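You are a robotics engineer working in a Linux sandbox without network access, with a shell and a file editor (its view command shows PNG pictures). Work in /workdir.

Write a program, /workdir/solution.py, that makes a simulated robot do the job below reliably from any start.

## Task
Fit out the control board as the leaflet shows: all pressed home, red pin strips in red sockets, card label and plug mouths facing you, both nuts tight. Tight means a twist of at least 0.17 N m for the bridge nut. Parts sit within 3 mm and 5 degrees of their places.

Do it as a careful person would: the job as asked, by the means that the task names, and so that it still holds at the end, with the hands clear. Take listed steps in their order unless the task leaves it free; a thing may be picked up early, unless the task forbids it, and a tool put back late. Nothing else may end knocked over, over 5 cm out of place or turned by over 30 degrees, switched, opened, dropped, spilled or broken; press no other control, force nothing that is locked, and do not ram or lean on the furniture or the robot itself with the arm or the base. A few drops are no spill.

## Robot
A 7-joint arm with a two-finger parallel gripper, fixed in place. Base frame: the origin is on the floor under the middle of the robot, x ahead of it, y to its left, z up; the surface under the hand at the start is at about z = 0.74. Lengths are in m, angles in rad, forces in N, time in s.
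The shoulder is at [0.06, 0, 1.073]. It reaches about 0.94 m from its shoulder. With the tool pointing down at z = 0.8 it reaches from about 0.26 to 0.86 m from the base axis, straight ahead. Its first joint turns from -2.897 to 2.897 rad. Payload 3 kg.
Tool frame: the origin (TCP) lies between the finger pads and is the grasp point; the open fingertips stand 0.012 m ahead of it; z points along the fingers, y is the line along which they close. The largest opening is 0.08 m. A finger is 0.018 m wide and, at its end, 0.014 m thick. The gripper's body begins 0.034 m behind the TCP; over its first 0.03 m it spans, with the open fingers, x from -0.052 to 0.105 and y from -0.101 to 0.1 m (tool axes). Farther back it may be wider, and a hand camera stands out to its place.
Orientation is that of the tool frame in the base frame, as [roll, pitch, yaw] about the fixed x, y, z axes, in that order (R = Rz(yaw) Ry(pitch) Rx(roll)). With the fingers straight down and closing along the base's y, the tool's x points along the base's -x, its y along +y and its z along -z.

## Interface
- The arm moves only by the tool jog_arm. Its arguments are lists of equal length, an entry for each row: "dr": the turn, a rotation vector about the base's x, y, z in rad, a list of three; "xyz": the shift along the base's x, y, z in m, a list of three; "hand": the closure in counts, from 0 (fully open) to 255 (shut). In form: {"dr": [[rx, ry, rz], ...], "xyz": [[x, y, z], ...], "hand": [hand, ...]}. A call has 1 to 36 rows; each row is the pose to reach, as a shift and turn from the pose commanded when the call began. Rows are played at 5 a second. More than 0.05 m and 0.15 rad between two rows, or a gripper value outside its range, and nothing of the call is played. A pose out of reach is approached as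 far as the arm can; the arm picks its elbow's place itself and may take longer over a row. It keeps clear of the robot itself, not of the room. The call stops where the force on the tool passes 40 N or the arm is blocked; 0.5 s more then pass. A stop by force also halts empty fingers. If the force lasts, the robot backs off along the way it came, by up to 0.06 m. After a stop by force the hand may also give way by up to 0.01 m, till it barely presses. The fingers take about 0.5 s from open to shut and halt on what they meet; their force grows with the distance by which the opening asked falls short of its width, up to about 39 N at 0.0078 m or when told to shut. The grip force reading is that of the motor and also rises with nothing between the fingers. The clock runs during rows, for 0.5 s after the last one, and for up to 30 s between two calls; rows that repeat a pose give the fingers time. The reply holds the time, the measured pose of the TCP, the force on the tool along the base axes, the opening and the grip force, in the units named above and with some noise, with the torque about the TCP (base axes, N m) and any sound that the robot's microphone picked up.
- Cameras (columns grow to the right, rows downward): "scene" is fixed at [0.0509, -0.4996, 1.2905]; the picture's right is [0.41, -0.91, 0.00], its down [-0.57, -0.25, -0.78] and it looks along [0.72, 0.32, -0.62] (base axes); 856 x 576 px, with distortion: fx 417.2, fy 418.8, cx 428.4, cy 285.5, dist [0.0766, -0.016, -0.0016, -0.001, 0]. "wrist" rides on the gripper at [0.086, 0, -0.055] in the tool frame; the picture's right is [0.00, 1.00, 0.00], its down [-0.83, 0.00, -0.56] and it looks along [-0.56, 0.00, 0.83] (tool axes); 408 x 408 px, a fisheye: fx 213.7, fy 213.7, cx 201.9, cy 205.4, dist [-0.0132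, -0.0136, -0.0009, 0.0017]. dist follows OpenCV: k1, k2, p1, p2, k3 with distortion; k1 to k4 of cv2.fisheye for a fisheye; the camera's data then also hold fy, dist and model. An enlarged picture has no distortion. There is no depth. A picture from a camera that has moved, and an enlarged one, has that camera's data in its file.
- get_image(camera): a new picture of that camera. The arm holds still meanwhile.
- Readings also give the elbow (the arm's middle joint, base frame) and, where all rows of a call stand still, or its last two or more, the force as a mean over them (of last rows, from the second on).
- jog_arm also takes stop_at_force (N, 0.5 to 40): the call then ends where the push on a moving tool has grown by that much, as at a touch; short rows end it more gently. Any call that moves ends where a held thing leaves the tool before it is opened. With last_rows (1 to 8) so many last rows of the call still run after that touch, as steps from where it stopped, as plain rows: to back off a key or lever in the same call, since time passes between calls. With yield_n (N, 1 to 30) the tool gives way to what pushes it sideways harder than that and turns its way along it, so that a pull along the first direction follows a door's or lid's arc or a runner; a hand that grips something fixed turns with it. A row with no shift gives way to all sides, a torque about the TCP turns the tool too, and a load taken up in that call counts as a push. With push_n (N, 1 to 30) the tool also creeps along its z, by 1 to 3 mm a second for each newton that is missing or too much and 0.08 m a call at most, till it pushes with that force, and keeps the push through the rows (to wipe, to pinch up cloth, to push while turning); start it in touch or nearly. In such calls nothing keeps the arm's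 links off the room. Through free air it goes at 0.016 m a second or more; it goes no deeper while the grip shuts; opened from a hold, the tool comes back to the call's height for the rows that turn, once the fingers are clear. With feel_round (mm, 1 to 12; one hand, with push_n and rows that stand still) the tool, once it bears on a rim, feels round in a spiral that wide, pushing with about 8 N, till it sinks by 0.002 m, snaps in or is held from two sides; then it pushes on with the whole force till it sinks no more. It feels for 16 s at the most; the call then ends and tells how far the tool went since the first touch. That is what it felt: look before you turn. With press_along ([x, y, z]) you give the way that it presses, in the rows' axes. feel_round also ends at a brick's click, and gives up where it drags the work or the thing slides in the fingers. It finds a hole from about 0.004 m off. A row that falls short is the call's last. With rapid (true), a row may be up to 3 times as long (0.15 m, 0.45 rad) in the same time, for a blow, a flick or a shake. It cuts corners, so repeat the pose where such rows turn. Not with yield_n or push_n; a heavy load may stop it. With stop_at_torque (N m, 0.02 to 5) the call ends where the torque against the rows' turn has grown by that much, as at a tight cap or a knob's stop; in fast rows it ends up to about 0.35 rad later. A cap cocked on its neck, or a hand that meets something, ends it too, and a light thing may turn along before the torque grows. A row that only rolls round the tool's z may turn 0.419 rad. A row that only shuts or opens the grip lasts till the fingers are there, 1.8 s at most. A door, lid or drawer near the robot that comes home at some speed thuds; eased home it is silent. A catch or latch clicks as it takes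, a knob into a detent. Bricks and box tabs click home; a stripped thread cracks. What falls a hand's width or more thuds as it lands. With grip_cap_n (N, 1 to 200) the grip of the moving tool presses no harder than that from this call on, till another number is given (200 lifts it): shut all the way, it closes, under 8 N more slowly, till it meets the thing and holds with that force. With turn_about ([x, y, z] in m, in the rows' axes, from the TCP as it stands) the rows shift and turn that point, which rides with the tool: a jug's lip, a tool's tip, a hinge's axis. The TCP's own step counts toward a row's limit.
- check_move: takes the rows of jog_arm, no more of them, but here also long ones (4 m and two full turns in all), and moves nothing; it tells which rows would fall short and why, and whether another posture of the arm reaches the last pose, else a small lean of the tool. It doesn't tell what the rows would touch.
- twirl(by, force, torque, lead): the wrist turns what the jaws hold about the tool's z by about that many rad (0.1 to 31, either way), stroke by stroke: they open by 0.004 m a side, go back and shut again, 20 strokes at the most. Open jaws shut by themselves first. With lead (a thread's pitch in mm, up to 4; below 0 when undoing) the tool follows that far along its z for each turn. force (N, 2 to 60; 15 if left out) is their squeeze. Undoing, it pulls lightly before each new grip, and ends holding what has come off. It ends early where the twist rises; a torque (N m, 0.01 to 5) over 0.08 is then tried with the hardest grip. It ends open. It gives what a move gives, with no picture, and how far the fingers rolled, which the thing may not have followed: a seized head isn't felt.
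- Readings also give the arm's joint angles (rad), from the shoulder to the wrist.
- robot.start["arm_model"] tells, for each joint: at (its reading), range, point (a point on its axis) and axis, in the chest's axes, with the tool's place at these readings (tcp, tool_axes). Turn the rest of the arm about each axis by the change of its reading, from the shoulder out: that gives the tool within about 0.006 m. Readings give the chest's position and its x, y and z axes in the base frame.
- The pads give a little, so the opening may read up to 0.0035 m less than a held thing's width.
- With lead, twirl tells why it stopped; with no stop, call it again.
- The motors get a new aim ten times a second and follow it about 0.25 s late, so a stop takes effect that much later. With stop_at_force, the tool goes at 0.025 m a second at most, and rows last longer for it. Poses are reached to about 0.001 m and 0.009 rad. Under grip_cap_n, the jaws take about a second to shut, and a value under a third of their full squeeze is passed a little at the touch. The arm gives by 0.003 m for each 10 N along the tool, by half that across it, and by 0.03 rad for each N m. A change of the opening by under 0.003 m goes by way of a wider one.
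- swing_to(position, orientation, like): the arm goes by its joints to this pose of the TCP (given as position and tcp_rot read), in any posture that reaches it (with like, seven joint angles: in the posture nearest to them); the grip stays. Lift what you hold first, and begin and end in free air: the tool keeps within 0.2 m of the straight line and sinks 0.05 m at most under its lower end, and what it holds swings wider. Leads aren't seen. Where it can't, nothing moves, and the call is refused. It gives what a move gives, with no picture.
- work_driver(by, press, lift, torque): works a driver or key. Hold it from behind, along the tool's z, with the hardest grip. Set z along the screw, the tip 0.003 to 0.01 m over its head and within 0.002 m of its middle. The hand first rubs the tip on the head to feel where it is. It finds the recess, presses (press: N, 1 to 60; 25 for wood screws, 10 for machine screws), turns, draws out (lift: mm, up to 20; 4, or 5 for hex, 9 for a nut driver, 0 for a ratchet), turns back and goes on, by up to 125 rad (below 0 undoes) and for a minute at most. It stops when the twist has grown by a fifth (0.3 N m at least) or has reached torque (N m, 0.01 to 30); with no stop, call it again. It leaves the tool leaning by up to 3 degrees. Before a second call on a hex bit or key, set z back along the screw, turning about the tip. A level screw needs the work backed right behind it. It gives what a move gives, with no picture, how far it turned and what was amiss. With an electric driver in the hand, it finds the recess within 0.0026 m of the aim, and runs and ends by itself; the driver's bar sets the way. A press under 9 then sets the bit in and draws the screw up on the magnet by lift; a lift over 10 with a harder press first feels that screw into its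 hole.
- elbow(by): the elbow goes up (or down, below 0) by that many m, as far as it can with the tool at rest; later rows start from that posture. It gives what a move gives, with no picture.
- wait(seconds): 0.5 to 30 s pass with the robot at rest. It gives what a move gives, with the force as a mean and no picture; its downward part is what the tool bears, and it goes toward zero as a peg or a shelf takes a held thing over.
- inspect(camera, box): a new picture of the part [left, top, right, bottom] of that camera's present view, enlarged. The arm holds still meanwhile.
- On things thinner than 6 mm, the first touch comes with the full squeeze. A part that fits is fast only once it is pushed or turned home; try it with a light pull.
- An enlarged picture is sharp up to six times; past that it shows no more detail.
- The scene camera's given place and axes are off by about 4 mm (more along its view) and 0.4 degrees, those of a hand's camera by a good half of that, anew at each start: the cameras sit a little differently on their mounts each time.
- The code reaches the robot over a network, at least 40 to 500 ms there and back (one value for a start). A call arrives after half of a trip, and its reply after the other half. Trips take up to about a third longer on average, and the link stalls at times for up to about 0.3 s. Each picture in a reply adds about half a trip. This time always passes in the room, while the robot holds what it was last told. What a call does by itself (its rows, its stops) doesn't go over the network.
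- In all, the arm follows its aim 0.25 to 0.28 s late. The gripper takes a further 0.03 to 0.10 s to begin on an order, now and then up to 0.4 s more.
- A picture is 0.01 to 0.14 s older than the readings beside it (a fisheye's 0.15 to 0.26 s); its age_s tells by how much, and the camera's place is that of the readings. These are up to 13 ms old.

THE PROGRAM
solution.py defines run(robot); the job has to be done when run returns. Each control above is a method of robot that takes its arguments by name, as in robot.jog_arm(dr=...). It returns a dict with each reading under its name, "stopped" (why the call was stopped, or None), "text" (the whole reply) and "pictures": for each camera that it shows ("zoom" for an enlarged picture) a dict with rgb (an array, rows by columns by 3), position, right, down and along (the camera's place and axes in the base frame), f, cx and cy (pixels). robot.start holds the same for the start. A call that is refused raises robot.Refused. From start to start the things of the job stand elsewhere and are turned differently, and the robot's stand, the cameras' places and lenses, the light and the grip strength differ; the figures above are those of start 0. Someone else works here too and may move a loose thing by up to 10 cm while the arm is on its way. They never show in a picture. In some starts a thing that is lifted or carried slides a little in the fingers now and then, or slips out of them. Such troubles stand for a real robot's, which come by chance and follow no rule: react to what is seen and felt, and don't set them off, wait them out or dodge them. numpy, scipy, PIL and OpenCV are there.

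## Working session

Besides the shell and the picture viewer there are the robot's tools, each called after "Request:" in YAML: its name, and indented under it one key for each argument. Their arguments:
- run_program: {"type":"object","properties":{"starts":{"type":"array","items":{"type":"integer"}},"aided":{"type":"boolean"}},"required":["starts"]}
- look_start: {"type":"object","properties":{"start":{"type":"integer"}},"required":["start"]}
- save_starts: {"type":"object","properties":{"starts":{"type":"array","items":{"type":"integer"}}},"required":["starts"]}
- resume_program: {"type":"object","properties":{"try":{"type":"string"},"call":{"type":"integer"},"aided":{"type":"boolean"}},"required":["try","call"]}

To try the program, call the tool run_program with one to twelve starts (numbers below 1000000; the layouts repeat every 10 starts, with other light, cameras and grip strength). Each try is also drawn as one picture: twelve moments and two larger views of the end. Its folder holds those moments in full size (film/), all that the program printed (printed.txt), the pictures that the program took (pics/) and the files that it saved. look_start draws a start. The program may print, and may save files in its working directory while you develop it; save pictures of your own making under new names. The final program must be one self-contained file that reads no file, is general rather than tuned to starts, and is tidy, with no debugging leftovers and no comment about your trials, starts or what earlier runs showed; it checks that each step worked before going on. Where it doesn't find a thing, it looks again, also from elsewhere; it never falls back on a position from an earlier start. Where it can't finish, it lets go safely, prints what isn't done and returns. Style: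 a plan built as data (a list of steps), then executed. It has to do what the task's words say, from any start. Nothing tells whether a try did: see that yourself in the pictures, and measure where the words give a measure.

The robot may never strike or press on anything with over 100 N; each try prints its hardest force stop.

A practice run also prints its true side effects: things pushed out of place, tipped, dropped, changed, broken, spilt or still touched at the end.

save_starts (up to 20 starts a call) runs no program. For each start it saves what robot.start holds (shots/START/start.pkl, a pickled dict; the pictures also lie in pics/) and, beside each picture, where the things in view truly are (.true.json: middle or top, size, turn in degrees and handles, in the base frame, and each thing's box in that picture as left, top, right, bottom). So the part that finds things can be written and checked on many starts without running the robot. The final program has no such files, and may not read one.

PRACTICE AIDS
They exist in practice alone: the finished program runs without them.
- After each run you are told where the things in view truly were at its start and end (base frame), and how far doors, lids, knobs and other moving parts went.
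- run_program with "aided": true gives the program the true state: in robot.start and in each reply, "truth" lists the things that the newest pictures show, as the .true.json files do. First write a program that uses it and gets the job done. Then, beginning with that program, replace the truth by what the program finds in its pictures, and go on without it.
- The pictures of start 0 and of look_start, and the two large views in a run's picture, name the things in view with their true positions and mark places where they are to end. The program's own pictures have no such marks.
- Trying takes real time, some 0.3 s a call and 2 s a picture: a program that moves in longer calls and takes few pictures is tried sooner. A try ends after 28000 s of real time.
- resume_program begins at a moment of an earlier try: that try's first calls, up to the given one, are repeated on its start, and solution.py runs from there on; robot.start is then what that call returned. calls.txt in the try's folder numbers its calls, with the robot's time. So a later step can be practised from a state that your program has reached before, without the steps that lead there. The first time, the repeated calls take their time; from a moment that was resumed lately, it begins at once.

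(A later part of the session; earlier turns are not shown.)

```bash
cd /workdir && cat src/0*.py src/10_geometry.py src/20_models.py
```

```text
"""Fits out the control board as its leaflet shows.

The job is a list of steps (PLAN). Things are found with the wrist camera by fitting box models of the kit to
enlarged pictures; grasps and paths are checked against a height map of everything seen.
"""
import itertools
from dataclasses import dataclass, field
from functools import cached_property, lru_cache

import cv2
import numpy as np
from scipy import sparse
from scipy.spatial.transform import Rotation

cv2.setNumThreads(1)

MM = 0.001
UP = np.array([0.0, 0.0, 1.0])
SIDES = (-1, 1)


class Trouble(Exception):
    """A step went wrong in a way that a fresh look may mend."""


# ---------------------------------------------------------------- rigid motions

def pose(R=None, p=(0, 0, 0)):
    T = np.eye(4)
    T[:3, 3] = p
    if R is not None:
        T[:3, :3] = R
    return T


def turn(axis, degrees):
    i, j = {"x": (1, 2), "y": (2, 0), "z": (0, 1)}[axis]
    R, angle = np.eye(3), np.radians(degrees)
    R[i, i] = R[j, j] = np.cos(angle)
    R[j, i], R[i, j] = np.sin(angle), -np.sin(angle)
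    return R


def inverse(T):
    return pose(T[:3, :3].T, -T[:3, :3].T @ T[:3, 3])


def apply(T, points):
    return np.asarray(points) @ T[:3, :3].T + T[:3, 3]


def shifted(T, by):
    return pose(T[:3, :3], T[:3, 3] + by)


def turned(T, R, about):
    return pose(R @ T[:3, :3], about + R @ (T[:3, 3] - about))


def norm(v):
    return np.sqrt(np.einsum("...i,...i", v, v))


def unit(v):
    return v / (norm(v)[..., None] + 1e-12)


def rotvec(R):
    return cv2.Rodrigues(np.ascontiguousarray(R, float))[0].ravel()


def rotmat(v):
    return cv2.Rodrigues(np.asarray(v, float))[0]


def degrees_between(a, b):
    return np.degrees(np.arccos(np.clip(unit(a) @ unit(b), -1, 1)))


def degrees_apart(A, B):
    return np.degrees(np.arccos(np.clip(((A[:3, :3] * B[:3, :3]).sum() - 1) / 2, -1, 1)))


def least_turn(a, b):
    return rotmat(unit(np.cross(a, b)) * np.radians(degrees_between(a, b)))


def heading(v):
    return np.degrees(np.arctan2(v[1], v[0]))


def bearing(degrees):
    return turn("z", degrees)[:, 0]


def wrapped(degrees, period=360):
    return (degrees + period / 2) % period - period / 2


def ramp(x, zero, one):
    return np.clip((x - zero) / (one - zero), 0, 1)


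def blend(A, B, share):
    R = rotmat(share * rotvec(B[:3, :3] @ A[:3, :3].T)) @ A[:3, :3]
    return pose(R, A[:3, 3] + share * (B[:3, 3] - A[:3, 3]))


# ---------------------------------------------------------------- shapes

COLOURS = ["blue", "purple", "red", "green", "yellow", "orange", "black", "white", "grey", "metal", "wood", "any"]


@dataclass
class Solid:
    """A box or an upright cylinder; flat ones are prints."""
    colour: str
    lo: np.ndarray
    hi: np.ndarray
    bevel: float = 0.0
    round: bool = False

    @cached_property
    def corners(self):
        if not self.round:
            return np.array(list(itertools.product(*zip(self.lo, self.hi))))
        middle, radius = (self.lo + self.hi) / 2 * [1, 1, 0], (self.hi[0] - self.lo[0]) / 2
        return np.array([middle + radius * bearing(a) + z * UP
                         for a in range(0, 360, 30) for z in (self.lo[2], self.hi[2])])


def box(colour, x, y, wide, deep, z0, z1, bevel=0.0):
    return Solid(colour, np.array([x - wide / 2, y - deep / 2, z0]) * MM,
                 np.array([x + wide / 2, y + deep / 2, z1]) * MM, bevel * MM)


def disc(colour, x, y, diameter, z0, z1):
    solid = box(colour, x, y, diameter, diameter, z0, z1)
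    solid.round = True
    return solid


def spaced(a, b, step):
    n = max(1, round((b - a) / step))
    return a + (np.arange(n) + 0.5) * (b - a) / n


def box_edges(solid, step):
    """Rows of: point on the bevel's axis, tangent, and the normals of the two faces that meet there."""
    lo, hi, eye = solid.lo + solid.bevel, solid.hi - solid.bevel, np.eye(3)
    for a in range(3):
        b, c = (a + 1) % 3, (a + 2) % 3
        if hi[a] - lo[a] < 0.9 * MM:
            continue
        for sb, sc, t in itertools.product(SIDES, SIDES, spaced(lo[a], hi[a], step)):
            if hi[2] == lo[2] and (eye[b] * sb + eye[c] * sc)[2] < 0:
                continue
            p = np.where(eye[b] * sb + eye[c] * sc > 0, hi, lo)
            p[a] = t
            yield p, eye[a], eye[b] * sb, eye[c] * sc


def disc_edges(solid, step):
    middle, radius = (solid.lo + solid.hi) / 2, (solid.hi[0] - solid.lo[0]) / 2
    n = int(np.clip(2 * np.pi * radius / step, 12, 48))
    for angle in np.arange(n) * 360 / n:
        out, along = bearing(angle), bearing(angle + 90)
        rim = middle * [1, 1, 0] + radius * out
        yield rim + UP * solid.hi[2], along, out, UP
        if solid.hi[2] - solid.lo[2] > 0.9 * MM:
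            yield rim + UP * solid.lo[2], along, out, -UP
            for z in spaced(solid.lo[2], solid.hi[2], step):
                yield rim + UP * z, UP, bearing(angle - 180 / n), bearing(angle + 180 / n)


def surface(solid, step):
    """Rows of: point on the surface, normal times the area it stands for."""
    middle, half = (solid.lo + solid.hi) / 2, (solid.hi - solid.lo) / 2
    for a, side in itertools.product(range(3), SIDES):
        b, c = (a + 1) % 3, (a + 2) % 3
        if min(half[b], half[c]) < 0.3 * MM:
            continue
        grid = list(itertools.product(spaced(-half[b], half[b], step), spaced(-half[c], half[c], step)))
        for u, v in grid:
            d, normal = np.zeros(3), np.eye(3)[a] * side
            d[[a, b, c]] = side * half[a], u, v
            if solid.round and a < 2:
                normal = unit(d * [1, 1, 0])
                d = normal * half[0] + UP * d[2]
            if not solid.round or np.hypot(d[0], d[1]) <= half[0] * 1.001:
                yield middle + d, normal * 4 * half[b] * half[c] / len(grid)


def shell(solid, step):
    """Points all over a solid, its edges and corners included."""
    axes = [np.linspace(a, b, int(np.ceil((b - a) / step)) + 1) for a, b in zip(solid.lo, solid.hi)]
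    points = np.stack(np.meshgrid(*axes), -1).reshape(-1, 3)
    points = points[((points == solid.lo) | (points == solid.hi)).any(1)]
    if solid.round:
        out = (points - (solid.lo + solid.hi) / 2) * [1, 1, 0]
        points = points - out + unit(out) * np.abs(out).max(1, keepdims=True)
    return points


def blocked(points, eye, lo, hi):
    """Which points are hidden from the eye by one of the boxes lo..hi."""
    if not len(points) or not len(lo):
        return np.zeros(len(points), bool)
    ray = eye - points
    rate = (1 / np.where(np.abs(ray) < 1e-9, 1e-9, ray)).astype(np.float32)
    start = points.astype(np.float32)
    enter, leave = np.zeros((len(points), len(lo)), np.float32), np.ones((len(points), len(lo)), np.float32)
    for k in range(3):
        a = (lo[:, k].astype(np.float32) - start[:, k, None]) * rate[:, k, None]
        b = (hi[:, k].astype(np.float32) - start[:, k, None]) * rate[:, k, None]
        enter, leave = np.maximum(enter, np.minimum(a, b)), np.minimum(leave, np.maximum(a, b))
    return (enter < leave).any(axis=1)


class Shape:
    """Solids in one frame, with sample points on their edges and faces."""

    def __init__(self, solids, step):
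        self.solids, self.step = solids, step
        self.corners = np.vstack([s.corners for s in solids])
        self.middle = (self.corners.min(0) + self.corners.max(0)) / 2
        self.radius = norm(self.corners - self.middle).max()
        thick = [s for s in solids if (s.hi - s.lo > 0.5 * MM).all()]
        inset = [np.r_[(s.hi - s.lo)[:2] * 0.146, 0] if s.round else np.full(3, 0.3 * s.bevel) for s in thick]
        inset = np.array(inset) + 0.05 * MM
        self.core = np.array([s.lo for s in thick]) + inset, np.array([s.hi for s in thick]) - inset
        edges = [list((disc_edges if s.round else box_edges)(s, step)) for s in solids]
        owner = np.repeat(np.arange(len(solids)), [len(e) for e in edges])
        self.edge, self.tangent, self.normal_a, self.normal_b = np.array(sum(edges, [])).transpose(1, 0, 2)
        self.bevel = np.array([s.bevel for s in solids])[owner, None]
        self.smooth = (self.normal_a * self.normal_b).sum(1) > 0.5
        self.fine = np.array([np.sort(s.hi - s.lo)[1] < MM for s in solids])[owner]
        faces = [list(surface(s, 1.3 * step)) for s in solids]
        self.skin_colour = np.repeat([COLOURS.index(s.colour) for s in solids], [len(f) for f in faces])
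        self.skin, self.skin_area = np.array(sum(faces, [])).transpose(1, 0, 2)
        for k, solid in enumerate(solids):
            if (solid.hi - solid.lo).min() < 0.5 * MM:
                under = ((self.skin > solid.lo - 0.2 * MM) & (self.skin < solid.hi + 0.2 * MM)).all(1)
                self.skin_colour[under] = COLOURS.index(solid.colour)

    @cached_property
    def cloud(self):
        return np.vstack([shell(s, self.step) for s in self.solids])

    def edges_seen(self, eye, among=True):
        """The edge samples that show from the eye (in the shape's frame): indices, places and worth."""
        ray = eye - self.edge
        a, b = (self.normal_a * ray).sum(1) > 0, (self.normal_b * ray).sum(1) > 0
        index = np.flatnonzero(np.where(self.smooth, a != b, a | b) & among)
        crease = unit(self.normal_a[index] + self.normal_b[index])
        across = np.cross(self.tangent[index], unit(ray[index]))
        side = unit(across) * np.sign((across * crease).sum(1))[:, None]
        rim = (a != b)[index]
        points = self.edge[index] + self.bevel[index] * np.where(rim[:, None], side, crease)
        worth = norm(across) * np.where(rim, 1, 0.6) * np.where(self.fine[index], 0.4, 1)
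        clear = ~blocked(points, eye, *self.core)
        return index[clear], points[clear], worth[clear]

    def skin_seen(self, eye, among=True):
        """The face samples that show from the eye: indices and the areas that they cover in its view."""
        area = (self.skin_area * unit(eye - self.skin)).sum(1)
        index = np.flatnonzero((area > 0.12 * norm(self.skin_area)) & among)
        index = index[~blocked(self.skin[index] + 0.1 * MM * unit(self.skin_area[index]), eye, *self.core)]
        return index, area[index]


# ---------------------------------------------------------------- the kit, in mm
# A part's origin lies under its middle, level with its pins' tips. Its axes are the board's once it is
# fitted: x to the right, y to the back, z up. The board's and the trays' origins lie on the table.

DRIVER_ROW, FUSE_ROW, PLUG_ROW = 40, -4, -46
COLUMNS = (-90, -56, -22)
POST, SHOULDER, STUD = 106, 43.6, 60
TRAY_FLOOR, HOLDER_TOP = 4, 12.5
LEAFLET_LEAN = 28.7


def pin_strips(row):
    strips = [box("red", 0, row, 20.25, 2.65, 6.1, 8.9), box("black", 0, -row, 20.25, 2.65, 6.1, 8.9)]
    return strips + [box("any", 2.54 * (k - 3.5), s * row, 0.7, 0.7, 0, 6.1) for k in range(8) for s in SIDES]


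def driver(colour):
    sink = [box(colour, 0, 0, 13.95, 11.95, 10.4, 12.6)]
    sink += [box(colour, 3.145 * k, 0, 1.4, 11.95, 12.6, 21.9) for k in range(-2, 3)]
    return sink + [box("any", 0, 0, 20.3, 12.5, 8.9, 10.4)] + pin_strips(6.35)


def fuse(colour):
    body = [box(colour, 0, 0, 18.2, 4.5, 6.2, 16.5, 0.4), box(colour, 0, 0, 19.1, 5.4, 16.5, 18.4, 0.3)]
    return body + [box("metal", 4.6 * s, 0, 5, 1, 0, 6.2) for s in SIDES]


def plug():
    solids = [box("green", 0, 0, 16.6, 13, 8, 23, 0.8), box("green", 0, 0, 14, 7, 0, 8, 0.5)]
    for s in SIDES:
        solids += [disc("metal", 3.8 * s, 0, 3.35, 23, 23.35), box("black", 3.8 * s, -6.55, 5, 0.1, 11.5, 17.5)]
    return solids


def relay():
    blades = [box("metal", 5 * s, 4.5 * t, 5, 0.8, 0, 7.6) for s in SIDES for t in SIDES]
    return [box("white", 0, 0, 23, 16, 7.6, 29.6, 0.8)] + blades


def radio():
    return [box("metal", 0, 0, 18, 14, 10.4, 16.35, 0.4), box("black", 0, 0, 26, 18, 8.9, 10.4)] + pin_strips(8.9)


def card():
    label = [box("metal", 0, -1.1, 20, 0.1, 19.7, 30.2), box("red", 0, -1.1, 20, 0.1, 15, 19.7)]
    return [box("blue", 0, 0, 24, 2.1, 0, 32, 0.2)] + label


def stick():
    return [box("purple", 0, 0, 15.8, 7.9, 6, 38.3, 1.6), box("metal", 0, 0, 8.4, 2.4, 0, 6)]


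def nut():
    return [disc("metal", 0, 0, 23.2, 3.1, 13.1), disc("metal", 0, 0, 12, 0, 3.1), disc("any", 0, 0, 6.6, 13.1, 13.1)]


def bridge():
    solids = [box("orange", 0, 0, 232, 44, 0, 4.3)]
    for s in SIDES:
        solids += [box("black", 45 * s, 0, 39.7, 39.7, 4.3, 14.4), disc("any", POST * s, 0, 6.2, 4.3, 4.3)]
    return solids


def board():
    solids = [box("green", 0, 0, 230, 135, 2, 13.1), box("black", 30, -2, 19.65, 19.65, 13.1, 14.5),
              box("metal", 94, -46, 12.15, 6.1, 13.1, 20.5), box("metal", 88, -2, 27.8, 5.8, 13.1, 24.9)]
    for s, strip in zip(SIDES, ("black", "red")):
        solids += [box("black", 0, 76.5 * s, 249.5, 2.6, 0, 16.8), box("black", 123.45 * s, 0, 2.6, 150.4, 0, 16.8),
                   disc("yellow", POST * s, DRIVER_ROW, 10.7, 13.1, SHOULDER),
                   disc("yellow", POST * s, DRIVER_ROW, 4.5, SHOULDER, STUD),
                   box("black", 16, -44 + 4.5 * s, 18.5, 4.3, 13.1, 22.1),
                   box(strip, 55, -42 + 9 * s, 22, 4.76, 13.1, 21.6)]
        solids += [box(strip, x, DRIVER_ROW + 6.35 * s, 22.15, 4.72, 13.1, 21.75) for x in range(-75, 76, 30)]
    for x in range(-75, 76, 30):
        solids += [box("white", x, 63.1, 13, 5.1, 13.1, 20.5),
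                   box("blue" if x < 30 else "yellow", x, 56, 18.35, 4.55, 13.1, 13.1)]
    for x, colour in zip(COLUMNS, ("red", "blue", "yellow")):
        solids += [box("black", x, FUSE_ROW, 18.05, 4.63, 13.1, 22), box(colour, x, FUSE_ROW, 26.4, 9.4, 13.1, 13.1),
                   box("green", x, PLUG_ROW, 17.8, 10.8, 13.1, 22)]
    return solids


def tray(holders, rails=()):
    solids = [box("grey", 0, 0, 244, 244, 0, TRAY_FLOOR)]
    for s in SIDES:
        solids += [box("grey", 0, 123.5 * s, 250, 3, 0, 10.5, 1), box("grey", 123.5 * s, 0, 3, 244, 0, 10.5, 1)]
    for x, y, wide, deep, top in holders:
        solids += [box("grey", x, y, wide, deep, TRAY_FLOOR, top), box("any", x, y, wide - 4.3, deep - 4.4, top, top)]
    return solids + [box("grey", x, -70, 8, 52, TRAY_FLOOR, 14) for x in rails]


DRIVER_HOLDERS = [(x, y + 6.35 * s, 24, 6.9, HOLDER_TOP) for x in (-75, 0, 75) for y in (80, 10) for s in SIDES]
FUSE_HOLDERS = [(x, 80, 20.1, 6.8, HOLDER_TOP) for x in (-90, -30, 30)]
CARD_HOLDER, STICK_HOLDER = (30, -70, 30, 8, 16), (88, -70, 14.2, 8.2, 11.2)
OTHER_HOLDERS = [(x, 5, 19.8, 12.9, HOLDER_TOP) for x in (-90, -30, 30)]
OTHER_HOLDERS += [(x, -70 + row * s, wide, 6.9, HOLDER_TOP) for x, row, wide in ((-90, 4.5, 21), (-30, 9, 24)) for s in SIDES]


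@dataclass(eq=False)
class Kind:
    name: str
    solids: list
    handed: bool = False        # whether its front differs from its back
    holders: list = ()          # where it can be stood up, if it can't stand on the table
    step: float = 1.5

    @cached_property
    def shape(self):
        return Shape(self.solids, self.step * MM)

    @cached_property
    def sketches(self):
        return Sketches(self.shape)

    @property
    def tongue(self):
        """How far it goes into a socket, in mm."""
        return min([solid.lo[2] / MM for solid in self.solids if solid.lo[2] > 0] + [12])

    @property
    def round(self):
        return self.solids[0].round


BLUE_DRIVER = Kind("blue driver", driver("blue"), True)
GOLD_DRIVER = Kind("gold driver", driver("yellow"), True)
FUSES = [Kind(colour + " fuse", fuse(colour), holders=FUSE_HOLDERS) for colour in ("red", "blue", "yellow")]
PLUG = Kind("plug", plug(), True)
RELAY = Kind("relay", relay())
RADIO = Kind("radio module", radio(), True)
CARD = Kind("memory card", card(), True, [CARD_HOLDER])
STICK = Kind("memory stick", stick(), holders=[STICK_HOLDER])
NUT = Kind("nut", nut())
BRIDGE = Kind("fan bridge", bridge(), step=3)
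COLOURLESS = (RELAY, RADIO, NUT)
BOARD = Kind("board", board(), step=2.5)
DRIVER_TRAY = Kind("driver tray", tray(DRIVER_HOLDERS, (-75, 75)), step=2.5)
FITTINGS_TRAY = Kind("fittings tray", tray(FUSE_HOLDERS + OTHER_HOLDERS + [CARD_HOLDER, STICK_HOLDER]), step=2.5)
LEAFLET = Kind("leaflet", [box("any", 0, 1, 420, 2, 0, 295)], step=8)
LEAFLET_FOOT = Kind("leaflet's foot", [box("any", 0, 95, 420, 194, 0, 6)], step=20)


@dataclass(eq=False)
class Thing:
    kind: Kind
    T: np.ndarray
    exact: bool = False         # whether its pose comes from a close look
    views: list = field(default_factory=list)

    @property
    def middle(self):
        return apply(self.T, self.kind.shape.middle)

    @property
    def tilt(self):
        return degrees_between(self.T[:3, 2], UP)


# The hand in the tool's frame, in mm.

def span(x, y, z):
    return Solid("any", np.array([min(x), min(y), min(z)]) * MM, np.array([max(x), max(y), max(z)]) * MM)


FINGERTIP = 12 * MM
PAD = span((-9, 9), (0, 14.5), (-6, 12))
FINGER = [PAD, span((-10.5, 10.5), (8, 21), (-14, -4)), span((-10.5, 10.5), (8, 28), (-34, -12))]
PALM = span((-21, 21), (-102, 102), (-100, -34))
HAND = [PALM, span((-53, -20), (-16, 16), (-95, -47)), span((70, 104), (-15, 15), (-90, -56.5)),
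        span((20, 75), (-8, 8), (-100, -62))]
WRIST = span((-52, 52), (-90, 52), (-260, -100))cat: 'src/0*.py': No such file or directory
```

```bash
cd /workdir && cat src/30_view.py
```

```text
# ---------------------------------------------------------------- pictures

WOOD_TINT = np.array([0.21, -0.38])
LOG_LEVELS = np.log(np.arange(256, dtype=np.float32) + 25)


def sample(image, at):
    at = np.asarray(at, np.float32)
    return cv2.remap(image, at[..., 0], at[..., 1], cv2.INTER_LINEAR, borderMode=cv2.BORDER_REPLICATE)


def tints(rgb):
    """Log ratios of red and blue to green."""
    level = np.log(rgb.astype(np.float32) + 6)
    return level[..., [0, 2]] - level[..., 1:2]


def colour_maps(rgb, cast, usual):
    """How well each pixel agrees with each of the COLOURS, from 0 to 255; usual is the picture's brightness."""
    a, b = np.moveaxis(tints(rgb) - cast.astype(np.float32), -1, 0)
    hue, strength = np.degrees(np.arctan2(b, a)), np.hypot(a, b)
    light = rgb.max(-1).astype(np.float32) / np.float32(usual)

    def hued(start, end, least):
        return ramp((end - start) / 2 - np.abs(wrapped(hue - (start + end) / 2)), -5, 5) * ramp(strength, least - 0.1, least + 0.1)

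    plain = ramp(strength, 0.32, 0.2)
    maps = dict(
        blue=hued(88, 172, 0.3), purple=hued(22, 82, 0.35), red=hued(-32, 22, 0.5), green=hued(190, 252, 0.3),
        yellow=hued(-100, -60, 0.8) * ramp(a, 0.7, 0.55), orange=hued(-70, -35, 0.85) * ramp(a, 0.5, 0.62),
        black=ramp(light, 0.55, 0.3) * ramp(strength, 0.9, 0.6),
        white=ramp(strength, 0.4, 0.28) * ramp(light, 0.3, 0.5) * (0.55 + 0.45 * ramp(light, 1.0, 1.3)),
        grey=plain * ramp(light, 0.25, 0.4), metal=(0.4 + 0.6 * plain) * ramp(strength, 1.0, 0.7) * ramp(light, 0.15, 0.35),
        wood=hued(-76, -46, 0.26) * ramp(strength, 0.95, 0.75) * ramp(light, 0.25, 0.4), any=np.full_like(a, 0.5))
    return np.stack([maps[name] * 255 for name in COLOURS], -1).astype(np.uint8)


def camera_pose(picture):
    axes = np.stack([picture[k] for k in ("right", "down", "along")], 1)
    return pose(Rotation.from_matrix(axes).as_matrix(), picture["position"])


class Camera:
    """The wrist camera: what is given about it, and what has been learnt."""

    def __init__(self, picture, tool):
        self.mount, self.size = inverse(tool) @ camera_pose(picture), np.array(picture["rgb"].shape[1::-1])
        self.lens = np.array([[picture["f"], 0, picture["cx"]], [0, picture["fy"], picture["cy"]], [0, 0, 1]])
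        self.dist = np.array(picture["dist"], float)
        self.error = np.zeros(7)    # of its mounting: turn, shift, and share of the focal length
        self.cast = np.zeros(2)

    def box(self, tool, point, radius):
        """The part of the fisheye picture that holds a ball."""
        local = apply(inverse(tool @ self.mount), point)
        centre = cv2.fisheye.distortPoints((local[:2] / local[2]).reshape(1, 1, 2), self.lens, self.dist).ravel()
        half = np.clip(self.lens[0, 0] * radius / norm(local), 30, 150)
        centre = np.clip(centre, half, self.size - half - 1)
        return [*(centre - half).tolist(), *(centre + half).tolist()]

    def undistorted(self, picture, f=200, size=560):
        pinhole = np.array([[f, 0, size / 2], [0, f, size / 2], [0, 0, 1]])
        maps = cv2.fisheye.initUndistortRectifyMap(self.lens, self.dist, np.eye(3), pinhole, (size, size), cv2.CV_32FC1)
        return dict(picture, rgb=cv2.remap(picture["rgb"], *maps, cv2.INTER_LINEAR), f=f, cx=size / 2, cy=size / 2)


class View:
    """An undistorted picture with its camera's pose and the hand that stood in front of it."""

    def __init__(self, picture, camera, opening):
        self.rgb, self.camera, self.given_f = np.ascontiguousarray(picture["rgb"]), camera, picture["f"]
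        self.given, self.centre = camera_pose(picture), np.array([picture["cx"], picture["cy"]])
        self.usual = max(np.median(self.rgb.max(-1)), 70)
        self.tool, self.hand = self.given @ inverse(camera.mount), hand_screen(opening)
        self.correct()

    def correct(self):
        error = self.camera.error
        self.frame, self.f = self.given @ pose(rotmat(error[:3]), error[3:6]), self.given_f * (1 + error[6])
        self.eye = self.frame[:3, 3]

    @property
    @lru_cache(24)
    def soft(self):
        return cv2.GaussianBlur(cv2.LUT(self.rgb, LOG_LEVELS), (0, 0), 0.8)

    def colours(self, points):
        u, v = np.round(self.pixels(points)).astype(int).T
        return colour_maps(self.rgb[v, u], self.camera.cast, self.usual)

    def pixels(self, points):
        q = (points - self.eye) @ self.frame[:3, :3]
        return q[..., :2] / np.maximum(q[..., 2:], 1e-3) * self.f + self.centre

    def rays(self, pixels):
        flat = (np.asarray(pixels, float) - self.centre) / self.f
        return unit(np.concatenate([flat, np.ones_like(flat[..., :1])], -1) @ self.frame[:3, :3].T)

    def on_plane(self, pixels, z):
        ray = self.rays(pixels)
        return self.eye + ray * ((z - self.eye[2]) / np.minimum(ray[..., 2:], -1e-3))

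    def scale(self, point):
        """Pixels to the metre at that point."""
        return self.f / max((point - self.eye) @ self.frame[:3, 2], 0.01)

    def inside(self, points, border=3):
        uv = self.pixels(points)
        return ((uv > border) & (uv < np.array(self.rgb.shape[1::-1]) - 1 - border)).all(-1)

    def shows(self, points, screens=()):
        """Which points are in the picture and behind neither the hand nor the screens (pose, lo, hi)."""
        seen = self.inside(points)
        for T, lo, hi in [(self.tool, *self.hand), *screens]:
            back = inverse(T)
            seen[seen] = ~blocked(apply(back, points[seen]), apply(back, self.eye), lo, hi)
        return seen

    def edge_offsets(self, uv, normal, spread):
        """How far along its normal the nearest clear edge lies from each pixel, and how clear it is."""
        t = np.linspace(-2.5 * spread, 2.5 * spread, 21)
        at = (uv[:, None] + t[:, None] * normal[:, None]).astype(np.float32)
        half = max(0.6, spread / 6) * normal[:, None].astype(np.float32)
        step = norm(sample(self.soft, at + half) - sample(self.soft, at - half))
        top = step.max(1, keepdims=True)
        weight = (step / (top + 1e-6)) ** 2 * step / (step + 0.15) * np.exp(-0.5 * (t / spread) ** 2)
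        offset = weight @ t / (weight.sum(1) + 1e-9)
        return 1.3 * offset, top[:, 0] ** 2 / (top[:, 0] ** 2 + 0.06 ** 2)

    def edge_match(self, uv, normal, slack):
        """From 0 to 1: whether an edge that runs the right way passes within slack of each pixel."""
        at = uv[:, None] + np.linspace(-slack, slack, 5)[:, None] * normal[:, None]
        steps = [norm(sample(self.soft, at + d[:, None]) - sample(self.soft, at - d[:, None]))
                 for d in (normal, normal[:, ::-1] * [-1, 1])]
        clear = np.maximum(steps[0] - 1.5 * steps[1], 0).max(1)
        return clear ** 2 / (clear ** 2 + 0.05 ** 2)


def hand_screen(opening):
    """The boxes of the hand that can hide something from its camera, a little enlarged."""
    boxes = [(PALM.lo, PALM.hi + 2 * MM)]
    for solid, side in itertools.product(FINGER, SIDES):
        ends = (np.array([solid.lo - 0.5 * MM, solid.hi + MM]) + [0, opening / 2, 0]) * [1, side, 1]
        boxes.append((ends.min(0), ends.max(0)))
    return tuple(np.array(boxes).transpose(1, 0, 2))


# ---------------------------------------------------------------- fitting shapes to pictures

ROUGH = np.array([1.8, 1.6, 1.4, 1.2, 1.0, 0.8, 0.6, 0.45]) * MM
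FINE = np.array([0.6, 0.45, 0.35, 0.25, 0.2, 0.15]) * MM
FREE = np.array([0.3, 0.3, 0.3, 0.01, 0.01, 0.01])
UPRIGHT = np.array([1e-6, 1e-6, 0.3, 0.01, 0.01, 0.01])
ON_TABLE = np.array([1e-6, 1e-6, 0.3, 0.02, 0.02, 1e-7])


def outline(shape, T, view, screens=()):
    """Visible edge samples: world points, pixels, picture normals, pixels moved per metre, and worth."""
    index, local, worth = shape.edges_seen(apply(inverse(T), view.eye), view.inside(apply(T, shape.edge)))
    points = apply(T, local)
    seen = view.shows(points, screens)
    index, points = index[seen], points[seen]
    uv = view.pixels(points)
    along = unit(view.pixels(points + 1e-4 * shape.tangent[index] @ T[:3, :3].T) - uv)
    normal = along[:, ::-1] * [-1, 1]
    depth = (points - view.eye) @ view.frame[:3, 2]
    lean = -(normal * (uv - view.centre)).sum(1) / view.f
    rate = np.c_[normal, lean] @ view.frame[:3, :3].T * (view.f / depth)[:, None]
    return points, uv, normal, rate, worth[seen]


def edge_terms(shape, T, view, spread, screens=()):
    """Linearised edge errors: points, pixels per metre, offsets in pixels and robust weights."""
    points, uv, normal, rate, worth = outline(shape, T, view, screens)
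    if not len(points):
        return points, rate, np.zeros(0), np.zeros(0)
    spread = max(1.2, spread * view.scale(points.mean(0)))
    offset, clear = view.edge_offsets(uv, normal, spread)
    return points, rate, offset, worth * clear / (1 + (offset / (1.2 * spread)) ** 2)


def stepped(T, about, step):
    return shifted(turned(T, rotmat(step[:3]), about), step[3:6])


def fit(shape, T, views, spreads, give=FREE, axes=np.eye(3), screens=(), anchor=None):
    """Move a shape onto the edges in the views. Springs tie it to the anchor: give is their play in turn and shift."""
    anchor = T if anchor is None else anchor
    frame = np.kron(np.eye(2), axes)
    spring = frame @ np.diag(1 / np.asarray(give) ** 2) @ frame.T
    for spread in spreads:
        middle = apply(T, shape.middle)
        stretch = np.r_[rotvec(T[:3, :3] @ anchor[:3, :3].T), middle - apply(anchor, shape.middle)]
        normal, pull = spring.copy(), -spring @ stretch
        for view in views:
            points, rate, offset, weight = edge_terms(shape, T, view, spread, screens)
            J = np.c_[np.cross(points - middle, rate), rate]
            normal, pull = normal + J.T @ (J * weight[:, None]), pull + J.T @ (weight * offset)
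        T = stepped(T, middle, np.linalg.solve(normal, pull))
    return T


def fit_camera(camera, shape, T, views, spreads):
    """Fit the camera's mounting errors along with the place of a shape that stands on the table."""
    spring = np.diag(1 / np.r_[ON_TABLE, [0.003] * 3, [0.002] * 3, 0.003] ** 2)
    for spread in spreads:
        middle = apply(T, shape.middle)
        normal, pull = spring.copy(), -spring @ np.r_[np.zeros(6), camera.error]
        for view in views:
            points, rate, offset, weight = edge_terms(shape, T, view, spread)
            q, a = (points - view.eye) @ view.frame[:3, :3], rate @ view.frame[:3, :3]
            J = np.c_[np.cross(points - middle, rate), rate, -np.cross(q, a), -a, (a * q)[:, :2].sum(1)]
            normal, pull = normal + J.T @ (J * weight[:, None]), pull + J.T @ (weight * offset)
        step = np.linalg.solve(normal, pull)
        T, camera.error = stepped(T, middle, step[:6]), camera.error + step[6:]
        for view in views:
            view.correct()
    return T


EDGE_PAR, AREA_WORTH = 0.45, 0.5


@dataclass
class Match:
    """How well a shape at a pose agrees with some views."""
    T: np.ndarray
    score: float    # grows with all that it explains, in mm of edge
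    edges: float    # share of its edges that were found
    colour: float   # share of its faces that have the right colour
    length: float   # mm of edge that were in view
    views: int
    lead: float = np.inf    # of its score over that of the pose turned back to front

    @property
    def fair(self):
        return self.edges > 0.45 and self.colour > 0.4 and self.score > 12 * self.views

    @property
    def good(self):
        return self.fair and self.edges > 0.75 and self.length > 60 and self.lead > 20


def match(shape, T, views, screens=()):
    length = found = area = right = 1e-9
    for view in views:
        points, uv, normal, _, worth = outline(shape, T, view, screens)
        if not len(points):
            continue
        worth = worth * shape.step / MM
        length += worth.sum()
        found += worth @ view.edge_match(uv, normal, max(0.7, 0.25 * MM * view.scale(points.mean(0))))
        skin = apply(T, shape.skin)
        telling = view.inside(skin) & (shape.skin_colour != COLOURS.index("any"))
        index, size = shape.skin_seen(apply(inverse(T), view.eye), telling)
        seen = view.shows(skin[index], screens)
        index, size = index[seen], size[seen] / MM ** 2
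        area += size.sum()
        right += size @ view.colours(skin[index])[np.arange(len(index)), shape.skin_colour[index]] / 255
    score = found - EDGE_PAR * length + AREA_WORTH * (right - area / 2)
    return Match(T, score, found / length, right / area, length, len(views))


# ---------------------------------------------------------------- searching for a part in any attitude

CELL, SPAN, SHIFT, BINS, SPINS = 1.2 * MM, 19, 9, 8, 30
SIDE = 2 * SPAN + 1
SHIFTS = np.array([s for s in itertools.product(range(-SHIFT, SHIFT + 1), repeat=2) if sum(s) % 2 == 0 and np.hypot(*s) < SHIFT + 1])


def sphere(n):
    z, angle = 1 - (2 * np.arange(n) + 1) / n, np.arange(n) * np.pi * (3 - np.sqrt(5))
    return np.c_[np.sqrt(1 - z * z) * np.cos(angle), np.sqrt(1 - z * z) * np.sin(angle), z]


def facing(along):
    """Camera axes (right, down, along) that look along a direction."""
    right = unit(np.cross(along, UP if abs(along[2]) < 0.99 else np.array([1.0, 0, 0])))
    return np.c_[right, np.cross(along, right), along]


LOOKS = np.array([facing(d) for d in sphere(220)])
ATTITUDES = np.array([look @ turn("z", 360 * k / SPINS) for look in LOOKS for k in range(SPINS)])


def nearest_attitude(frames):
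    look = (frames[:, :, 2] @ LOOKS[:, :, 2].T).argmax(1)
    spin = np.arctan2((frames[:, :, 0] * LOOKS[look, :, 1]).sum(1), (frames[:, :, 0] * LOOKS[look, :, 0]).sum(1))
    return look * SPINS + np.round(spin * SPINS / (2 * np.pi)).astype(int) % SPINS


def thinned(weight, n):
    """Indices of n samples drawn evenly by weight, and the weight that each then stands for."""
    return np.searchsorted(np.cumsum(weight), (np.arange(n) + 0.5) / n * weight.sum()), weight.sum() / n


class Sketches:
    """A shape's edges and colours from all ATTITUDES, as rows of a matrix over the cells of a Patch."""

    def __init__(self, shape, edges=56, faces=40):
        cells, weights = [], []
        for k, look in enumerate(LOOKS):
            eye, frames = shape.middle - 0.25 * look[:, 2], ATTITUDES[k * SPINS:(k + 1) * SPINS, :, :2]
            index, points, worth = shape.edges_seen(eye)
            pick, length = thinned(worth * shape.step / MM, edges)
            tangent = shape.tangent[index[pick]] @ frames
            channel = np.round(np.arctan2(tangent[..., 0], -tangent[..., 1]) * BINS / np.pi).astype(int) % BINS
            index, area = shape.skin_seen(eye)
            spot, area = thinned(area / MM ** 2, faces)
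            channel = np.c_[channel, np.tile(BINS + shape.skin_colour[index[spot]], (SPINS, 1))]
            at = (np.r_[points[pick], shape.skin[index[spot]]] - shape.middle) @ frames / CELL
            at = np.clip(np.round(at).astype(int), -SPAN, SPAN) + SPAN
            cells.append((channel * SIDE + at[..., 1]) * SIDE + at[..., 0])
            weights.append(np.tile(np.r_[np.full(edges, length), np.full(faces, AREA_WORTH * area)], SPINS))
        cells = np.vstack(cells).astype(np.int32)
        self.matrix = sparse.csr_matrix(
            (np.concatenate(weights).astype(np.float32), cells.ravel(), np.arange(len(cells) + 1) * cells.shape[1]),
            shape=(len(cells), (BINS + len(COLOURS)) * SIDE * SIDE))


class Patch:
    """The surroundings of a point in a view: what each cell says for an edge of each direction, and for each colour."""

    def __init__(self, view, point):
        self.eye, self.point, self.axes = view.eye, point, facing(unit(point - view.eye))
        n = SIDE + 2 * SHIFT

        def spots(per_cell):
            t = (np.arange(n * per_cell) - (n * per_cell - 1) / 2) * CELL / per_cell
            return point + np.stack(np.meshgrid(t, t), -1) @ self.axes[:, :2].T

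        def shrunk(image, per_cell):
            return cv2.resize(image, (n * per_cell, n * per_cell), interpolation=cv2.INTER_AREA)

        rgb = shrunk(sample(view.rgb, view.pixels(spots(6))), 3)
        level = cv2.GaussianBlur(np.log(rgb.astype(np.float32) + 25), (0, 0), 0.7)
        gy, gx = np.gradient(level, axis=(0, 1))
        maps = []
        for angle in np.arange(BINS) * np.pi / BINS:
            c, s = np.float32(np.cos(angle)), np.float32(np.sin(angle))
            clear = np.maximum(norm(c * gx + s * gy) - norm(c * gy - s * gx), 0)
            clear = cv2.dilate(clear ** 2 / (clear ** 2 + 0.035 ** 2), np.ones((3, 3)))
            maps.append(shrunk(cv2.GaussianBlur(clear, (0, 0), 1.2), 1) - 0.35)
        colours = colour_maps(rgb, view.camera.cast, view.usual)
        maps += [shrunk(colours[..., k].astype(np.float32), 1) / 255 - 0.5 for k in range(len(COLOURS))]
        maps = np.array(maps) * view.shows(spots(1).reshape(-1, 3)).reshape(n, n)
        self.colours = maps[BINS:]
        windows = np.lib.stride_tricks.sliding_window_view(maps, (2 * SHIFT + 1,) * 2, axis=(1, 2))
        self.windows = np.ascontiguousarray(windows[..., SHIFTS[:, 1] + SHIFT, SHIFTS[:, 0] + SHIFT]).reshape(-1, len(SHIFTS))

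    def area(self, colour):
        """The mm squared that have a colour, near the middle."""
        return (self.colours[COLOURS.index(colour), 14:-14, 14:-14] > 0.1).sum() * (CELL / MM) ** 2

    def rate(self, sketches):
        """Each sketch's best score, and the ray on which the shape's middle then lies."""
        scores = sketches.matrix @ self.windows
        at = self.point + SHIFTS[scores.argmax(1)] * CELL @ self.axes[:, :2].T
        return scores.max(1), unit(at - self.eye)


def alike(kind, A, B, degrees):
    """Whether two attitudes of a kind differ by less than that, front and back being taken as the same."""
    if kind.round:
        return degrees_between(A[:3, 2], B[:3, 2]) < degrees
    return min(degrees_apart(A, B), degrees_apart(A, B[:3, :3] * [-1, -1, 1])) < degrees


def guesses(kind, patches, floor, count):
    """A kind's likeliest upright pose and a few others, with their scores; floor is the height that it may rest on."""
    rated = [patch.rate(kind.sketches) for patch in patches]
    turns = patches[0].axes @ ATTITUDES.transpose(0, 2, 1)
    picks = [nearest_attitude(turns.transpose(0, 2, 1) @ patch.axes) for patch in patches]
    total = sum(scores[pick] + 15 * (turns[:, 2, 2] > 0.97) for (scores, _), pick in zip(rated, picks))
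    found, upright = [], np.argmax(total - 1e3 * (turns[:, 2, 2] < 0.97))
    for k in [upright, *np.argsort(-total)[:400]]:
        R = least_turn(turns[k, :, 2], UP) @ turns[k] if k == upright else turns[k]
        if any(alike(kind, R, T, 22) for T, _ in found):
            continue
        height = floor - ((kind.shape.corners - kind.shape.middle) @ R[2]).min()
        normal, pull = 0.05 * np.outer(UP, UP), 0.05 * height * UP
        for patch, (_, rays), pick in zip(patches, rated, picks):
            across = np.eye(3) - np.outer(rays[pick[k]], rays[pick[k]])
            normal, pull = normal + across, pull + across @ patch.eye
        found.append((pose(R, np.linalg.solve(normal, pull) - R @ kind.shape.middle), total[k]))
        if len(found) > count:
            break
    return found


def reversed_pose(T):
    return T @ pose(turn("z", 180))


def polished(shape, T, views, screens, give=FREE):
    for _ in range(4):
        before, T = T, fit(shape, T, views, np.r_[ROUGH[4:], FINE], give, screens=screens)
        if norm(apply(T, shape.corners) - apply(before, shape.corners)).max() < 0.25 * MM:
            break
    return T


def best_match(kind, starts, views, screens, bonus=lambda T: 0):
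    """Refine each starting pose and keep the one that explains the views best, the right way round."""
    def either_way(T):
        poses = (T, reversed_pose(T)) if kind.handed else (T,)
        best, *others = sorted((match(kind.shape, P, views, screens) for P in poses), key=lambda m: -m.score)
        best.lead = best.score - others[0].score if others else np.inf
        best.score += bonus(T)
        return best

    rough = sorted((either_way(fit(kind.shape, T, views, ROUGH, screens=screens)) for T in starts),
                   key=lambda m: -m.score)
    close = [m for m in rough[:2] if m.score > 0.6 * rough[0].score > 0 and m.edges > 0.3]
    best = max([either_way(polished(kind.shape, m.T, views, screens)) for m in close] or rough, key=lambda m: m.score)
    if close and best.T[2, 2] > 0.96:
        level = turned(best.T, least_turn(best.T[:3, 2], UP), apply(best.T, kind.shape.middle))
        best = max(best, either_way(polished(kind.shape, level, views, screens, UPRIGHT)), key=lambda m: m.score)
    return best
```

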